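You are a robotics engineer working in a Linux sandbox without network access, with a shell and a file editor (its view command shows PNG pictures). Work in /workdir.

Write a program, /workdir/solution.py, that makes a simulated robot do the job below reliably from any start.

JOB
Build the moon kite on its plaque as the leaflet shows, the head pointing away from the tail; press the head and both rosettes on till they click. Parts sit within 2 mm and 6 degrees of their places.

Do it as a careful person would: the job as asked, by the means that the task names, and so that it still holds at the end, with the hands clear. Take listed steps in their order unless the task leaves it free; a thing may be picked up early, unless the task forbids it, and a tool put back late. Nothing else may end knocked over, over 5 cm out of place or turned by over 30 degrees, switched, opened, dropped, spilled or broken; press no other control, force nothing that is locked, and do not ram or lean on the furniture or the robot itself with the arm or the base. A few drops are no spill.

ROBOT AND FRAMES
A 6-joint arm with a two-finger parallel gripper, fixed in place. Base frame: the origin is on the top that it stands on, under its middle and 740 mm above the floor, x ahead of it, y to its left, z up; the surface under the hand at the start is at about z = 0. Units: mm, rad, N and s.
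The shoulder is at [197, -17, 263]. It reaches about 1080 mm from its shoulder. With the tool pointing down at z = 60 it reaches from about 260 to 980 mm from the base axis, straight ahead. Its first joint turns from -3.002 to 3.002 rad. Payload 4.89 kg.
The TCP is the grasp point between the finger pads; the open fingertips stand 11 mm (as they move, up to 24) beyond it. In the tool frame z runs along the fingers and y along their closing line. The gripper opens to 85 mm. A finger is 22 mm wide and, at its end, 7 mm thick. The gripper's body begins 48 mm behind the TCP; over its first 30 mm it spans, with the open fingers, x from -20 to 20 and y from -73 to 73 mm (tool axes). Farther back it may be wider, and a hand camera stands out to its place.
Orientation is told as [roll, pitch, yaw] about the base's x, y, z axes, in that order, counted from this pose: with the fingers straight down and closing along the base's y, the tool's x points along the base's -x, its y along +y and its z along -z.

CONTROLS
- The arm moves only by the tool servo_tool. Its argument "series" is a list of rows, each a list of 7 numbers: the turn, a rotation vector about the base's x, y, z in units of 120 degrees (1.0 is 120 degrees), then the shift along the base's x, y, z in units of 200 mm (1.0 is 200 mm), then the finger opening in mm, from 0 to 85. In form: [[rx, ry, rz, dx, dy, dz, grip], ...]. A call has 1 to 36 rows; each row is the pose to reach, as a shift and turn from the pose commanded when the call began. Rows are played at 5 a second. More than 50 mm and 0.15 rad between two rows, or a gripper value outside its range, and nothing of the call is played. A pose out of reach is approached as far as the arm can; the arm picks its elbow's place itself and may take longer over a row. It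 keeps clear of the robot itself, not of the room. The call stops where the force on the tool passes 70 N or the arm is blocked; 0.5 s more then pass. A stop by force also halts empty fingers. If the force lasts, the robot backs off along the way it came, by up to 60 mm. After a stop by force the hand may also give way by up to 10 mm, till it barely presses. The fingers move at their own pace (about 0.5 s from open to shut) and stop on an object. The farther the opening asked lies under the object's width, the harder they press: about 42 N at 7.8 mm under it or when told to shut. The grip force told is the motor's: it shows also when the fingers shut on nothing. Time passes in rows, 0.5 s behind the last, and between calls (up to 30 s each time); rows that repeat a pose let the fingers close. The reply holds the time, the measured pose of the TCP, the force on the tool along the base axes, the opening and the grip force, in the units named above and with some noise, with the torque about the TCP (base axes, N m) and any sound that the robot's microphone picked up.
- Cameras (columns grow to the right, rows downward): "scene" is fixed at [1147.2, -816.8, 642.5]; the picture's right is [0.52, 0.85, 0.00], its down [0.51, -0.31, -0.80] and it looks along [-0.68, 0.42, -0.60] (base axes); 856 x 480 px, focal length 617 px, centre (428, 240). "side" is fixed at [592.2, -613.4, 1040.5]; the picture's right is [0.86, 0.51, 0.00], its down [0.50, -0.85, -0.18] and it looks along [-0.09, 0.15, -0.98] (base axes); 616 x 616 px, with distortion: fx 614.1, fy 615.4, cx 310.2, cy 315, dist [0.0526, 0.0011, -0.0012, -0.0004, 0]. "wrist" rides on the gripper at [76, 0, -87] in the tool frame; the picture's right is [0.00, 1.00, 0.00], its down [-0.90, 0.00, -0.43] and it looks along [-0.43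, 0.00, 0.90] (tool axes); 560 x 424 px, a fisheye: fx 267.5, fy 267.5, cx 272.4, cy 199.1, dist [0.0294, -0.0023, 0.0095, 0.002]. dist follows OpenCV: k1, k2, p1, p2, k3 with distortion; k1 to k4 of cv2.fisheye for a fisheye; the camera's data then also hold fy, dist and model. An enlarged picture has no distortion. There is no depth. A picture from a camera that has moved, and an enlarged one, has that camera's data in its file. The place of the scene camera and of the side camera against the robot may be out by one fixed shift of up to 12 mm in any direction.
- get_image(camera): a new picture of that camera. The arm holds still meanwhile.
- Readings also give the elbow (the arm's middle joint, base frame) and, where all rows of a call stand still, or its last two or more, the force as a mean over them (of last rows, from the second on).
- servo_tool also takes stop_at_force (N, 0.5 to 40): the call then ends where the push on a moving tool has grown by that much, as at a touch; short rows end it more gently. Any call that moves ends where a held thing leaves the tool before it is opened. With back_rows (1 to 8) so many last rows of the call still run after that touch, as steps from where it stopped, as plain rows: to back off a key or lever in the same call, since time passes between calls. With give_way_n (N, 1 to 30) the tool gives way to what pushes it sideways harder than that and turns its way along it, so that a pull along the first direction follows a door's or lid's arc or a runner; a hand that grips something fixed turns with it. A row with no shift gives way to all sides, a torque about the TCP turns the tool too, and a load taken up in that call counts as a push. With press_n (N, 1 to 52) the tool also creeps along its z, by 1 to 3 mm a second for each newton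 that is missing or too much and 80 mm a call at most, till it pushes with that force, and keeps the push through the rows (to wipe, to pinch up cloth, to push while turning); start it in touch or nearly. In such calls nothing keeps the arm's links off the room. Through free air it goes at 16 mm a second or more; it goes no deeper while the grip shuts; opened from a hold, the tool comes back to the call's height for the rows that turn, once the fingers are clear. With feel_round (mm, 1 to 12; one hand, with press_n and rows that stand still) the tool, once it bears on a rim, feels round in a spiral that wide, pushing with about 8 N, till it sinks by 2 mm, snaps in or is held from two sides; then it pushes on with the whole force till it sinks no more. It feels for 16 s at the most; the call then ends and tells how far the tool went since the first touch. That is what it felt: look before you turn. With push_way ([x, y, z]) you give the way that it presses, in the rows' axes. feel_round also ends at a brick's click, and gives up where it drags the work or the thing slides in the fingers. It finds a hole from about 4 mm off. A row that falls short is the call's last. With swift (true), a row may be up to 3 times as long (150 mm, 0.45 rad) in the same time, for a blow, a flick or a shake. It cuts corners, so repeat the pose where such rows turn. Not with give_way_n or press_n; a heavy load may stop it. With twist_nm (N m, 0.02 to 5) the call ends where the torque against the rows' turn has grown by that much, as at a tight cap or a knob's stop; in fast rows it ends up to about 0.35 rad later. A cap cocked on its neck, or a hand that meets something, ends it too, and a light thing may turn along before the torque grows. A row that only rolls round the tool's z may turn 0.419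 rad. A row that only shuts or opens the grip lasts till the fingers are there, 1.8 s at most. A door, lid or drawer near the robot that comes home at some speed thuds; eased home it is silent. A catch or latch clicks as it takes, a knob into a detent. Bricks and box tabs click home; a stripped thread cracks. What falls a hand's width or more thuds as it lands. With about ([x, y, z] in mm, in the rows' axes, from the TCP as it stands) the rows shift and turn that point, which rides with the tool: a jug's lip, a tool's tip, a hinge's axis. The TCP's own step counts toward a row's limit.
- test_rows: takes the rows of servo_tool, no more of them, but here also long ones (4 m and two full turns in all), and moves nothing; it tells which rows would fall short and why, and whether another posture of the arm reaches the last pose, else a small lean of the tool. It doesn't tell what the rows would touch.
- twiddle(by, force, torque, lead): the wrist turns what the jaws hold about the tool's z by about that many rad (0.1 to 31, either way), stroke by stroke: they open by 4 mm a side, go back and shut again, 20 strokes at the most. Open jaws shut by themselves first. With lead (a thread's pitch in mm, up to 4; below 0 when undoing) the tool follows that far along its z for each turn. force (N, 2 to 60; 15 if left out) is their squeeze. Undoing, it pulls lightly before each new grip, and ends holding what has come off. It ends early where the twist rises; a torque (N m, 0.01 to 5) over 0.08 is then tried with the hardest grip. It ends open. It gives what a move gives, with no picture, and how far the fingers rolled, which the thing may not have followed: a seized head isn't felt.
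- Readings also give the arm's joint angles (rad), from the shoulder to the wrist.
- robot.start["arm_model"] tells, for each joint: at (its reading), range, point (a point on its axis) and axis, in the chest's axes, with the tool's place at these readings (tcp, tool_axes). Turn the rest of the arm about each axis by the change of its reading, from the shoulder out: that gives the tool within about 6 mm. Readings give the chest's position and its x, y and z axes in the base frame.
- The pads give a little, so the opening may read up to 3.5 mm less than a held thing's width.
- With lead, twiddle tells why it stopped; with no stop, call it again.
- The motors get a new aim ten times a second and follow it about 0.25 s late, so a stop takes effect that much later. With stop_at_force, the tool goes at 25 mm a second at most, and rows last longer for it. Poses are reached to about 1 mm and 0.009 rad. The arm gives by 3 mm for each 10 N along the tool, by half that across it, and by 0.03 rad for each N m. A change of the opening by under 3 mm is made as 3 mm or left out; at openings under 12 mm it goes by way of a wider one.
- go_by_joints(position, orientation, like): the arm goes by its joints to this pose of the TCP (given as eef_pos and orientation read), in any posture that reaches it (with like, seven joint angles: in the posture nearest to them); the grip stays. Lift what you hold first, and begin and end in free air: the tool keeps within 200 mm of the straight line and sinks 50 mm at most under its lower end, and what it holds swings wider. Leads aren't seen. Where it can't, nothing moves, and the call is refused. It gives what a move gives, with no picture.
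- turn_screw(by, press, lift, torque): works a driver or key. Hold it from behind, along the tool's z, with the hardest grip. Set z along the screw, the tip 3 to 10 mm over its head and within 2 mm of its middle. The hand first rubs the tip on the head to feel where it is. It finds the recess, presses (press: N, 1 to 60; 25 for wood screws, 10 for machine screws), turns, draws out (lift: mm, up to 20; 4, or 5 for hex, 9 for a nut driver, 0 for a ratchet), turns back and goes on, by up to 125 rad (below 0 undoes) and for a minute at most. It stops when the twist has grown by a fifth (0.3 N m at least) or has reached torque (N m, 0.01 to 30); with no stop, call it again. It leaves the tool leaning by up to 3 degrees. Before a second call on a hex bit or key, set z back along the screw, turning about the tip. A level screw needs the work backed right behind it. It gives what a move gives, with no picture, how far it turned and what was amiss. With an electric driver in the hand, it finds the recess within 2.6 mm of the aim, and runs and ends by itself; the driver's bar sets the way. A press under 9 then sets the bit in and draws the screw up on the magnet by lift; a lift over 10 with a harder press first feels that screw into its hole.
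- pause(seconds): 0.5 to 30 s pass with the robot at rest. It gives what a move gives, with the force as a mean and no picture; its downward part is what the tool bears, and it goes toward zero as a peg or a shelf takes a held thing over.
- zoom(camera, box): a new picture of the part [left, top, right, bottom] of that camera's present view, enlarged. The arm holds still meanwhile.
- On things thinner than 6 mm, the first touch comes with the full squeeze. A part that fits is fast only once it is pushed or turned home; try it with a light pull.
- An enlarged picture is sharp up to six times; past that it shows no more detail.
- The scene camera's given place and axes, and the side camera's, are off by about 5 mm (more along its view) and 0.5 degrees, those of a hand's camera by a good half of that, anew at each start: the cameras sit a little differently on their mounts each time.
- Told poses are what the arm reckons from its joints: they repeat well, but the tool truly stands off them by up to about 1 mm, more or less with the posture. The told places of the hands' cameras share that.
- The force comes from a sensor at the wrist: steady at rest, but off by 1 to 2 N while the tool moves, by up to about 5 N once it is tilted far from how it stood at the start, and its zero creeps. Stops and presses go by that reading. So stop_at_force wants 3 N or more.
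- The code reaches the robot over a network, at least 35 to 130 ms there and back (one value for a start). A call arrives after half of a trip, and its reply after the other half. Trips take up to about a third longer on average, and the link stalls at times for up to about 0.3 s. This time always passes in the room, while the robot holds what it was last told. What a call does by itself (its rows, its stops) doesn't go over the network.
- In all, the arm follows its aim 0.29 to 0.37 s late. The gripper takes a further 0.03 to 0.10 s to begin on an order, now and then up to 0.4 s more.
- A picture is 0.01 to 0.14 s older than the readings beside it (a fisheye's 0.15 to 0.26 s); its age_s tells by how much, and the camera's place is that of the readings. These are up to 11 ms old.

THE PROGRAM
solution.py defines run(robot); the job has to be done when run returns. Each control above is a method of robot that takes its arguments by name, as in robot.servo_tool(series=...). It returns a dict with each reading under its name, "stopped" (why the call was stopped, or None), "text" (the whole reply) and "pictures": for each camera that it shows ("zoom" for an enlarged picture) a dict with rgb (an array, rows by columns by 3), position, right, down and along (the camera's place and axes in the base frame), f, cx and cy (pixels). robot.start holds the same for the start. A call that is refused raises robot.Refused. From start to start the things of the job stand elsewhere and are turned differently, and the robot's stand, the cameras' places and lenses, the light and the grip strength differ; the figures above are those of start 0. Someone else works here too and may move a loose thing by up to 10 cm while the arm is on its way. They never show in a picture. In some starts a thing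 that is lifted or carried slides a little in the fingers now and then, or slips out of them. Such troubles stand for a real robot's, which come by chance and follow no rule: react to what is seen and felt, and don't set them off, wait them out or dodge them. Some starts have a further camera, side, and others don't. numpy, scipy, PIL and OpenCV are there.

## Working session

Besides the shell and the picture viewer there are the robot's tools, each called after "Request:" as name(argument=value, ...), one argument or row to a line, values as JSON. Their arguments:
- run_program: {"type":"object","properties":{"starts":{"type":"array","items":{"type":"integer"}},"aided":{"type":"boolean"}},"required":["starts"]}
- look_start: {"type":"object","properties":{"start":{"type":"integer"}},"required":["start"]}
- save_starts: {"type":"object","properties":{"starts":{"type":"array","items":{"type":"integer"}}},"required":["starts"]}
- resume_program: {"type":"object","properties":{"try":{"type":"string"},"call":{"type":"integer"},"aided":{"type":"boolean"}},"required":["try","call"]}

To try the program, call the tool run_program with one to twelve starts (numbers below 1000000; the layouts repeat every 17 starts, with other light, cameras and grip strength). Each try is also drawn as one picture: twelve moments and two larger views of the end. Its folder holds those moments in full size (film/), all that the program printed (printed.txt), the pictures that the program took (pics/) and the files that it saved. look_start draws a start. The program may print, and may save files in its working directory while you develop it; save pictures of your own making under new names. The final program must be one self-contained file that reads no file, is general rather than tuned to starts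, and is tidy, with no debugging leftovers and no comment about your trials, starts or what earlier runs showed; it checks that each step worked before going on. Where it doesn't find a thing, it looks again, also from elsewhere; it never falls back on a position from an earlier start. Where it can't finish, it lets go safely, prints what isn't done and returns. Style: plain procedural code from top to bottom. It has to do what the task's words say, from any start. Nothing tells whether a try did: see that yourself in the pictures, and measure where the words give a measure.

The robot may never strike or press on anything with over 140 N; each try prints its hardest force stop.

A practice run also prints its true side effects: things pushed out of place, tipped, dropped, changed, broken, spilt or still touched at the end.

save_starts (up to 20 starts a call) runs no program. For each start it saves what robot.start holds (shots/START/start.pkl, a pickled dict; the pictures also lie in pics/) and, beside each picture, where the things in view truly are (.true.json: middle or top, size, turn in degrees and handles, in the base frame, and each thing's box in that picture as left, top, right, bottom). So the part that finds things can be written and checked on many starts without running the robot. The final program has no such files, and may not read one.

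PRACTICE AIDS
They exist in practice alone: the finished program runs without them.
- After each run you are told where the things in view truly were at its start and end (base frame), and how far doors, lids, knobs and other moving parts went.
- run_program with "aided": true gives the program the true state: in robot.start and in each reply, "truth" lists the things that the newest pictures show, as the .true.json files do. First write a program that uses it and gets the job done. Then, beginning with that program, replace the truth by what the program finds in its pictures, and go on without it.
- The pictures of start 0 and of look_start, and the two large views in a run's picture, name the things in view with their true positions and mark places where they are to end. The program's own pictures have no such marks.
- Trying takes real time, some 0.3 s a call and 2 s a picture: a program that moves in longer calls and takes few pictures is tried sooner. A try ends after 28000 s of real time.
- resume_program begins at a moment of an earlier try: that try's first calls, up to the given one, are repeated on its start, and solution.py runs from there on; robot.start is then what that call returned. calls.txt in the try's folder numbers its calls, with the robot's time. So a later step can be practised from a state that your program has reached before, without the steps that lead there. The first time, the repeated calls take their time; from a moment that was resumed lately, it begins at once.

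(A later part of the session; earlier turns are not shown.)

View /workdir/v/sheet.png

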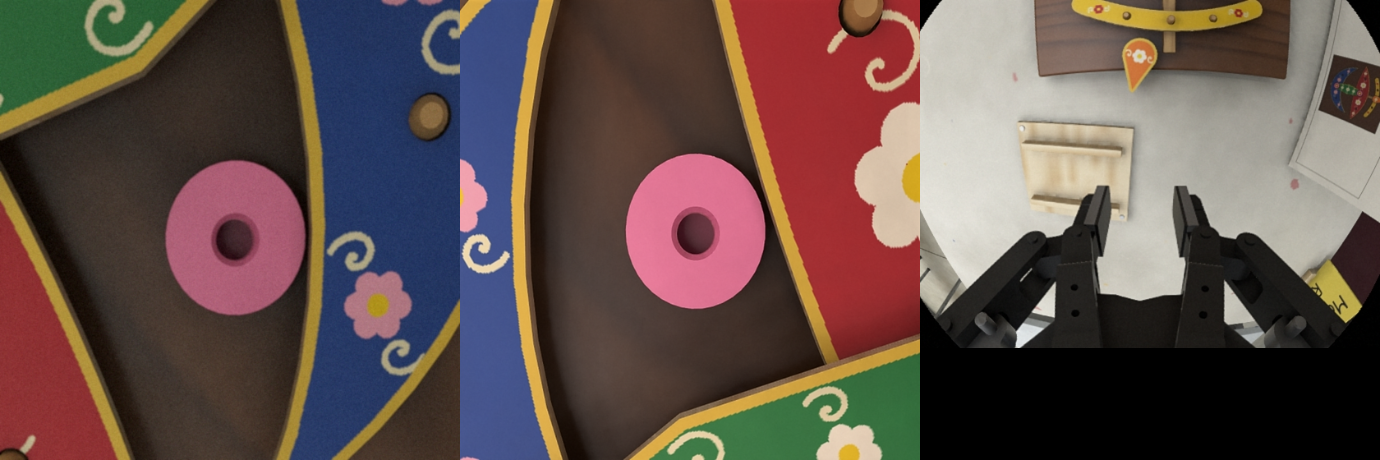

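```bash
cd /workdir; cat dev/mk.sh; wc -l dev/*.py; sed -n 1,420p dev/kite.py
```

```text
#!/bin/bash
cd /workdir; cat dev/kite.py > solution.py
for f in "$@"; do cat dev/$f.py >> solution.py; done
python3 -m py_compile solution.py && rm -rf __pycache__
    30 dev/base.py
    24 dev/c1.py
    49 dev/debug.py
    37 dev/drop.py
    28 dev/exp1.py
  1371 dev/kite.py
  1075 dev/kite_v1.py
  1080 dev/kite_v2.py
  1089 dev/kite_v3.py
  1155 dev/kite_v4.py
    40 dev/lib.py
    21 dev/m1.py
    88 dev/m2.py
    24 dev/m3.py
    16 dev/m4.py
    61 dev/m5.py
    14 dev/m6.py
    11 dev/sheet.py
     9 dev/stat.py
    19 dev/t1.py
    17 dev/t10.py
    26 dev/t11.py
    20 dev/t12.py
    10 dev/t13.py
    44 dev/t14.py
    22 dev/t15.py
    31 dev/t16.py
    26 dev/t17.py
    14 dev/t18.py
    10 dev/t19.py
    19 dev/t2.py
    10 dev/t20.py
    14 dev/t21.py
    18 dev/t3.py
    11 dev/t4.py
     9 dev/t5.py
     9 dev/t6.py
    11 dev/t7.py
    10 dev/t8.py
    14 dev/t9.py
    11 dev/zs.py
  6597 total
"""Builds the moon kite on its plaque in the leaflet's order.

Things are found by their paint, then measured by fitting their known edges to
enlarged pictures of the hand camera. Each part is lined up over its pegs from
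pictures that show both, let down under a force stop, and checked afterwards.

Lengths are in mm, angles in rad, poses are 4 x 4 matrices in the base frame.
The hand's frame lies at the TCP, with z up the fingers and y along their closing line.
A part's frame lies on its top face, over the tall peg that it goes on (the waist
piece's midway between its holes). The plaque's lies on the table, y toward the head.
"""
import itertools

import cv2
import numpy as np
from scipy.ndimage import gaussian_filter1d, map_coordinates
from scipy.spatial.transform import Rotation

# ---------------------------------------------------------------- constants

# Hue from, to (degrees); saturation from, to; brightness from, to (the table's is 1).
PAINTS = {
    "red": (342, 370, 0.52, 1.0, 0.3, 9.0),
    "blue": (205, 250, 0.35, 1.0, 0.25, 9.0),
    "green": (110, 170, 0.3, 1.0, 0.2, 9.0),
    "yellow": (37, 62, 0.48, 1.0, 0.5, 9.0),
    "orange": (10, 32, 0.6, 1.0, 0.55, 9.0),
    "pink": (305, 343, 0.26, 0.65, 0.35, 9.0),
    "cane": (25, 45, 0.26, 0.6, 0.55, 9.0),
    "walnut": (345, 387, 0.1, 0.65, 0.15, 0.75),
    "grey": (0, 360, 0.0, 0.14, 0.5, 9.0),
    "any": (0, 360, 0.0, 1.0, 0.0, 9.0),
}

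# The leaflet's steps: the part, the place and turn of its frame on the plaque, and the top of its tallest peg.
STEPS = [
    ("tail", (0, -80, 36), 0.0, 51),
    ("wing", (0, 18, 36), 0.0, 51),
    ("waist piece", (0, -31, 42), np.pi / 2, 51),
    ("rosette", (0, -80, 56), 0.0, 51),
    ("rosette", (0, 18, 56), 0.0, 51),
    ("bow", (0, 84, 36), 0.0, 45),
    ("head", (0, 84, 50), 0.0, 45),
]

BORDER = 2.25                 # width of the yellow border printed on the parts
TRIES = 7                     # times that a part is taken up before it is given up
CARRY_Z = 62.0                # underside of a carried part: clears the pegs and the rosettes
RACK_Z = 18.0                 # the flat parts lie on racks of this height
SURVEY_Z = 335.0              # the hand passes over the leaflet at this height
STROKE = np.radians([-30, 55])     # leans about the closing line that tip a part from its face to its side
ROLL = np.radians(45)         # a lean across the closing line that tips it from its side to its back
LEAFLET_LEAN = np.radians(62)
LEAFLET_SIZE = (420.0, 300.0)
LEAFLET_PICTURES = [(-150, 220), (-50, 220), (50, 220), (150, 220), (-150, 133), (-50, 133), (-102, 50), (101, 50)]

FIRST_AXIS = np.array([60.0, 0.0, 263.0])      # the first joint's axis, at shoulder height
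UPPER_ARM, FOREARM, WRIST_OFFSET, WRIST_LINK, HAND_LENGTH = 425.0, 392.0, 134.0, 100.0, 242.0
UP = np.array([0.0, 0.0, 1.0])

# Spreads (mm, rad) that a fit may stray from its guess: x, y, z, then turns about them.
ON_TABLE = np.array([20, 20, 0.3, 0.002, 0.002, 0.2])
ANY_WAY = np.array([10, 10, 5, 0.1, 0.1, 0.2])


class Trouble(Exception):
    """The job cannot go on."""


# ---------------------------------------------------------------- poses

def pose(position=(0, 0, 0), yaw=0.0, pitch=0.0, roll=0.0):
    matrix = np.eye(4)
    matrix[:3, :3] = Rotation.from_euler("xyz", [roll, pitch, yaw]).as_matrix()
    matrix[:3, 3] = position
    return matrix


def twist(six):
    """The pose for a shift and a rotation vector."""
    matrix = pose(six[:3])
    matrix[:3, :3] = Rotation.from_rotvec(six[3:]).as_matrix()
    return matrix


def untwist(matrix):
    return np.r_[matrix[:3, 3], Rotation.from_matrix(matrix[:3, :3]).as_rotvec()]


def between(first, second):
    """The second pose as seen from the first."""
    return np.linalg.solve(first, second)


def carry(matrix, points):
    return np.asarray(points, float) @ matrix[:3, :3].T + matrix[:3, 3]


def apart(first, second):
    """The level distance between two poses."""
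    return np.linalg.norm(first[:2, 3] - second[:2, 3])


def raised(matrix, by):
    return pose((0, 0, by)) @ matrix


def yaw_of(matrix):
    """The turn about the vertical that is left when the tilt is taken out."""
    return np.arctan2(matrix[1, 0] - matrix[0, 1], matrix[0, 0] + matrix[1, 1])


def tilt_of(matrix):
    """The rotation vector that tips the vertical to the pose's z axis."""
    axis = np.cross(UP, matrix[:3, 2])
    return unit(axis) * np.arctan2(np.linalg.norm(axis), matrix[2, 2])


def levelled(matrix, z):
    return pose((*matrix[:2, 3], z), yaw_of(matrix))


def wrap(angle):
    return (angle + np.pi) % (2 * np.pi) - np.pi


def unit(vectors):
    return vectors / (np.linalg.norm(vectors, axis=-1, keepdims=True) + 1e-12)


# ---------------------------------------------------------------- shapes of the things

def arc(x, y, radius, start, end):
    angles = np.radians(np.linspace(start, end, 48))
    return np.c_[x + radius * np.cos(angles), y + radius * np.sin(angles)]


def box(left, right, low, high):
    return np.array([(left, low), (right, low), (right, high), (left, high)], float)


def lens(y1, radius1, y2, radius2):
    """The outline, anticlockwise, between two arcs centred on the y axis; a negative radius bulges down."""
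    y = (radius1 ** 2 - radius2 ** 2 + y2 ** 2 - y1 ** 2) / (2 * (y2 - y1))
    x = np.linspace(-1, 1, 80) * np.sqrt(radius1 ** 2 - (y - y1) ** 2)
    lower = np.c_[x, y1 + np.sign(radius1) * np.sqrt(radius1 ** 2 - x ** 2)]
    upper = np.c_[x, y2 + np.sign(radius2) * np.sqrt(radius2 ** 2 - x ** 2)]
    return np.vstack([lower, upper[-2:0:-1]])


def edge(outline, z, inside, outside=None, spacing=2.0, side=0, bevel=0.0):
    """Points along an anticlockwise outline, with the paints on both sides (None: any other).

    A point with side -1 counts where the wall under it faces away from the camera,
    one with side 1 where it faces the camera."""
    closed = np.vstack([outline, outline[:1]])
    length = np.r_[0, np.cumsum(np.linalg.norm(np.diff(closed, axis=0), axis=1))]
    count = int(length[-1] / spacing)
    at = (np.arange(count) + 0.5) * length[-1] / count
    before, points, after = (np.c_[np.interp(at + d, length, closed[:, 0]), np.interp(at + d, length, closed[:, 1]),
                                   np.full(count, float(z))] for d in (-0.3, 0.0, 0.3))
    return {"points": points, "normals": np.cross(unit(after - before), UP),
            "inside": inside, "outside": outside, "side": side, "bevel": bevel}


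def holes(paint, centres):
    return [edge(arc(x, y, 3.37, 360, 7.5), 0, paint, spacing=1.0) for x, y in centres]


def bordered(paint, outline, field, centres, spacing=2.0):
    """Pattern and edges of a part that has a painted field inside a yellow border."""
    return {"outline": outline, "pattern": [(paint, 0, [field])],
            "edges": [edge(field, 0, paint, "yellow", spacing), edge(outline, 0, "yellow", None, spacing, side=-1)]
            + holes(paint, centres)}


def waist_outline(inset):
    end = arc(48.95, 0, 11 - inset, -79.7, 79.7)
    half = np.vstack([end, [(0, 20.05 - inset / 0.984)]])
    return np.vstack([half, -half])


def make_plaque():
    """The plaque's outline, its pattern (to find it), its edges (to measure it) and its solids (top, outline)."""
    board = box(-119.85, 119.85, -124.85, 124.85)
    bars = [box(-5, 5, -110, 110), box(-58, 58, -73, -63), box(-70, 70, 18, 28), box(-44, 44, 75, 85)]
    edges = [edge(board, 20, "walnut", "grey", 4.0, side=-1, bevel=2.9),
             edge(board, 5.8, "walnut", "grey", 4.0, side=1, bevel=2.9)]
    edges += [edge(bar - 0.08 * np.sign(bar - bar.mean(0)), 30, "cane", "walnut", side=-1, bevel=1.0) for bar in bars]
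    pegs = [(0, -80, 51), (0, 18, 51), (0, 84, 45)] + [(side * x, y, 39) for x, y in ((48, -68), (60, 23), (34, 80))
                                                       for side in (-1, 1)]
    solids = [(20, board)] + [(30, bar) for bar in bars] + [(z, arc(x, y, 3, 0, 352.5)) for x, y, z in pegs]
    return {"outline": board, "pattern": [("walnut", 20, [board]), ("cane", 30, bars)], "edges": edges,
            "solids": solids, "symmetry": 2 * np.pi}


def make_parts():
    """The parts in the leaflet's order, each with its looks, its seat and its grips (x, y, turn, width)."""
    bow = np.vstack([arc(0, -142, 149.98, 60.6, 119.4), arc(-70, -18, 7.98, 122, 297),
                     arc(0, -142, 133.92, 119.4, 60.6), arc(70, -18, 7.98, -117, 58)])
    head = np.vstack([arc(0, 0, 13.9, 156.4, 383.6), arc(0, 28.7, 2.6, 23.6, 156.4)])
    head_field = np.vstack([arc(0, 0, 11.7, 156.4, 383.6), [(0, 29.1)]])
    disc, rim, heart = (arc(0, 0, radius, 0, 352.5) for radius in (11.95, 11.5, 5.0))
    looks = {
        "tail": bordered("blue", lens(67.7, -91.75, 135, -111.8), lens(68.1, -89.85, 134.6, -113.7),
                         [(0, 0), (-48, 12), (48, 12)]),
        "wing": bordered("red", lens(313.7, -335.8, -134, 167.95), lens(319.7, -339.4, -134.8, 166.4),
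                         [(0, 0), (-60, 5), (60, 5)]),
        "waist piece": bordered("green", waist_outline(0), waist_outline(BORDER), [(-49, 0), (49, 0)], 1.5),
        "rosette": {"outline": disc, "pattern": [("pink", 0, [disc]), ("yellow", 0, [heart])],
                    "edges": [edge(heart, 0, "yellow", "pink", 0.6), edge(rim, -0.6, "pink", None, 0.8, side=-1),
                              edge(rim, -0.6, "pink", "any", 0.8, side=1),
                              edge(disc, -13.7, "any", "any", 0.8, side=1)]},
        "bow": {"outline": bow, "pattern": [("yellow", 0, [bow])],
                "edges": [edge(bow, 0, "yellow", spacing=1.5)] + holes("yellow", [(0, 0), (-34, -4.2), (34, -4.2)])},
        "head": bordered("orange", head, head_field, [], 0.8),
    }
    grips = {
        "tail": [(0, -0.4, 0, 47.6)],
        "wing": [(0, 6, 0, 56)],
        "waist piece": [(0, 0, 10.3, 39.4), (0, 0, -10.3, 39.4)],
        "rosette": [(0, 0, turn, 24) for turn in range(0, 180, 15)],
        "bow": [(0, -0.2, 0, 16.3)],
        "head": [(0, 0, 90 + turn, 28) for turn in (0, 11.8, -11.8, 23.6, -23.6)] + [(0, 8.7, 0, 45.2)],
    }
    parts = []
    for name, place, turn, peg in STEPS:
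        clicks = name in ("rosette", "head")
        parts.append(dict(
            looks[name], name=name, seat=pose(place, turn), peg=peg, clicks=clicks, height=14.0 if clicks else 6.0,
            symmetry={"rosette": 0.001, "waist piece": np.pi}.get(name, 2 * np.pi),
            grips=[(x, y, np.radians(angle + half), width) for x, y, angle, width in grips[name] for half in (0, 180)]))
    return parts


def with_part(kite, part):
    """The looks of the plaque once this part is on it."""
    seat = part["seat"]
    kite = dict(kite, solids=kite["solids"] + [(seat[2, 3], part["outline"] @ seat[:2, :2].T + seat[:2, 3])])
    pattern = [(paint, seat[2, 3], [polygon @ seat[:2, :2].T + seat[:2, 3] for polygon in polygons])
               for paint, _, polygons in part["pattern"]]
    edges = [dict(line, points=carry(seat, line["points"]), normals=line["normals"] @ seat[:3, :3].T)
             for line in part["edges"]]
    return kite if part["clicks"] else dict(kite, pattern=kite["pattern"] + pattern, edges=kite["edges"] + edges)


def turned_like(thing, where, other):
    """The same pose of a symmetric thing, with its frame turned as near as may be to the other pose's."""
    turn = wrap(yaw_of(other) - yaw_of(where))
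    return where @ pose(yaw=round(turn / thing["symmetry"]) * thing["symmetry"])


# ---------------------------------------------------------------- pictures

def table_colour(rgb):
    pixels = rgb[::4, ::4].reshape(-1, 3).astype(float)
    level = pixels.mean(1)
    pale = (np.ptp(pixels, axis=1) < 0.35 * pixels.max(1)) & (level > 0.6 * np.percentile(level, 90))
    return np.median(pixels[pale] if pale.any() else pixels, axis=0)


def camera_pose(picture):
    matrix = pose(picture["position"])
    axes = np.c_[picture["right"], picture["down"], picture["along"]]
    matrix[:3, :3] = Rotation.from_matrix(axes).as_matrix()
    return matrix


def make_view(job, picture, camera):
    """A picture with balanced colours and its camera's corrected pose."""
    if camera not in job["white"]:
        job["white"][camera] = table_colour(picture["rgb"])
    view = dict(picture, told=camera_pose(picture))
    view["rgb"] = (picture["rgb"] / job["white"][camera]).astype(np.float32)
    view["pose"] = view["told"]
    if camera == "wrist":
        view["hand"] = view["told"] @ np.linalg.inv(job["mount"])
        view["hand"][:3, 3] = job["reply"]["eef_pos"]
        view["told"] = view["hand"] @ job["mount"]
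        view["pose"] = view["told"] @ job["mount_error"]
    return view


def take(job, camera):
    return make_view(job, job["robot"].get_image(camera=camera)["pictures"][camera], camera)


def enlarge(job, points):
    """An enlarged picture of the hand camera that frames these points."""
    whole = dict(job["robot"].start["pictures"]["wrist"], pose=job["hand"] @ job["mount"] @ job["mount_error"])
    pixels = project(whole, points)
    centre, limit = np.array([whole["cx"], whole["cy"]]), whole["f"] * np.array([0.66, 0.62])
    low = np.clip(pixels.min(0), centre - limit, centre + limit - 60)
    high = np.clip(pixels.max(0), low + 60, centre + limit)
    reply = job["robot"].zoom(camera="wrist", box=[int(value) for value in (*low, *high)])
    return make_view(job, reply["pictures"]["zoom"], "wrist")


def look_at(job, thing, where, margin):
    outline = thing["outline"]
    grown = outline + margin * unit(outline - outline.mean(0))
    return enlarge(job, carry(where, np.c_[grown, np.zeros(len(grown))]))


def project(view, points):
    """Pixel column and row of points; far outside the picture for those behind the camera."""
    local = (points - view["pose"][:3, 3]) @ view["pose"][:3, :3]
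    xy = local[..., :2] / np.maximum(local[..., 2:], 1e-3)
    if view.get("dist") is not None:
        k, r = view["dist"], np.linalg.norm(xy, axis=-1, keepdims=True) + 1e-9
        if view.get("model") == "fisheye":
            t = np.arctan(r)
            xy = xy / r * t * (1 + k[0] * t ** 2 + k[1] * t ** 4 + k[2] * t ** 6 + k[3] * t ** 8)
        else:
            r = np.minimum(r, 1.5)
            xy = xy * (1 + k[0] * r ** 2 + k[1] * r ** 4)
    return np.clip(xy * [view["f"], view.get("fy", view["f"])] + [view["cx"] - 0.5, view["cy"] - 0.5], -9999, 9999)


def colours_at(view, pixels):
    """Colours at a table of pixel places; black outside the picture."""
    return cv2.remap(view["rgb"], pixels.astype(np.float32), None, cv2.INTER_LINEAR)


def painted(colours, paint, shade=1.0):
    hue, saturation, value = cv2.split(cv2.cvtColor(colours, cv2.COLOR_RGB2HSV))
    h0, h1, s0, s1, v0, v1 = PAINTS[paint]
    return ((hue - h0) % 360 <= h1 - h0) & (saturation >= s0) & (saturation <= s1) & (value >= v0 * shade) & (value <= v1)


def plan_grid(centre, half, z, step):
    """Points of a level square about centre; rows run along y, columns along x."""
    ticks = np.arange(-int(half / step), int(half / step) + 1) * step
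    x, y = np.meshgrid(centre[0] + ticks, centre[1] + ticks)
    return np.stack([x, y, np.full_like(x, z)], -1)


def filled(polygons, size, step):
    """A mask, like plan_grid's about the origin, of polygons given in mm."""
    mask = np.zeros((size, size), np.uint8)
    for polygon in polygons:
        cv2.fillPoly(mask, [np.round((polygon / step + size // 2) * 16).astype(np.int32)], 1, shift=4)
    return mask


# ---------------------------------------------------------------- finding things

def match(view, thing, centre, z, half, yaws=None):
    """The best match of a thing's pattern within half of centre, lying level at z: score and pose."""
    radius = np.linalg.norm(thing["outline"], axis=1).max()
    step = float(np.clip(radius / 40, 0.7, 3.0))
    size = 2 * int(radius / step + 5) + 1
    grids = [plan_grid(centre, half + size // 2 * step, z + height, step) for _, height, _ in thing["pattern"]]
    masks = [painted(colours_at(view, project(view, grid)), paint).astype(np.float32)
             for grid, (paint, _, _) in zip(grids, thing["pattern"])]
    if yaws is None:
        yaws = np.arange(0, thing["symmetry"], np.radians(4))
    best = (-1.0, None)
    for yaw in yaws:
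        turn, score = pose(yaw=yaw)[:2, :2].T, 0
        for mask, (_, _, polygons) in zip(masks, thing["pattern"]):
            inner = filled([polygon @ turn for polygon in polygons], size, step)
            ring = cv2.dilate(inner, np.ones((9, 9), np.uint8)) - inner
            kernel = (inner / inner.sum() - 0.7 * ring / ring.sum()).astype(np.float32)
            score = score + cv2.matchTemplate(mask, kernel, cv2.TM_CCORR) / len(masks)
        _, top, _, (column, row) = cv2.minMaxLoc(score)
        if top > best[0]:
            x, y, _ = grids[0][row + size // 2, column + size // 2]
            best = (top, pose((x, y, z), yaw))
    return best


def patches(view, paint, z, centre, half, step, shade=1.0):
    """The patches of a paint within half of centre, as if they lay at height z: the points and area of each."""
    grid = plan_grid(centre, half, z, step)
    mask = painted(colours_at(view, project(view, grid)), paint, shade).astype(np.uint8)
    mask = cv2.morphologyEx(mask, cv2.MORPH_CLOSE, np.ones((5, 5), np.uint8))
    _, labels, stats, _ = cv2.connectedComponentsWithStats(mask)
    areas = stats[:, cv2.CC_STAT_AREA] * step ** 2
    return [(grid[labels == label], areas[label]) for label in np.flatnonzero(areas > 20) if label > 0]


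def area_of(polygon):
    return cv2.contourArea(polygon.astype(np.float32))


def spot(view, thing, z, centre, half):
    """All matches of a thing in the view, within half of centre: scores and poses."""
    paint, height, polygons = thing["pattern"][0]
    found = []
    for points, area in patches(view, paint, z + height, centre, half, 2.5):
        middle = points.mean(0)
        if 0.25 < area / area_of(polygons[0]) < 5 and 150 < np.linalg.norm(middle[:2] - FIRST_AXIS[:2]) < 1080:
            found.append(match(view, thing, middle, z, np.ptp(points, axis=0).max() / 3 + 9))
    return found


def find_edges(view, thing, where, reach):
    """Looks for the thing's edges within reach (mm) of where they should be.

    Gives the model points whose edge was found, the normal of the plane through the
    camera and the edge as seen, and the number of points looked for."""
    eye = carry(np.linalg.inv(where), view["pose"][:3, 3])
    size = np.array(view["rgb"].shape[1::-1])
    points, planes, sought = [np.zeros((0, 3))], [np.zeros((0, 3))], 0
    for line in thing["edges"]:
        if line["outside"] == "any" and reach > 1.2:
            continue
        normal, tangent = line["normals"], np.cross(UP, line["normals"])
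        core = line["points"] - line["bevel"] * (normal + UP)
        across = unit(np.cross(tangent, eye - core))
        point = core + line["bevel"] * across
        pixel = project(view, carry(where, point))
        keep = (line["side"] * (((eye - point) * normal).sum(1)) >= 0) & ((pixel > 5) & (pixel < size - 6)).all(1)
        if not keep.any():
            continue
        point, across, tangent = point[keep], across[keep], tangent[keep]
        sought += len(point)
        step = 0.5 * np.linalg.norm(eye - point, axis=1).mean() / view["f"]
        offsets = np.arange(-int(reach / step) - 10, int(reach / step) + 11) * step
```

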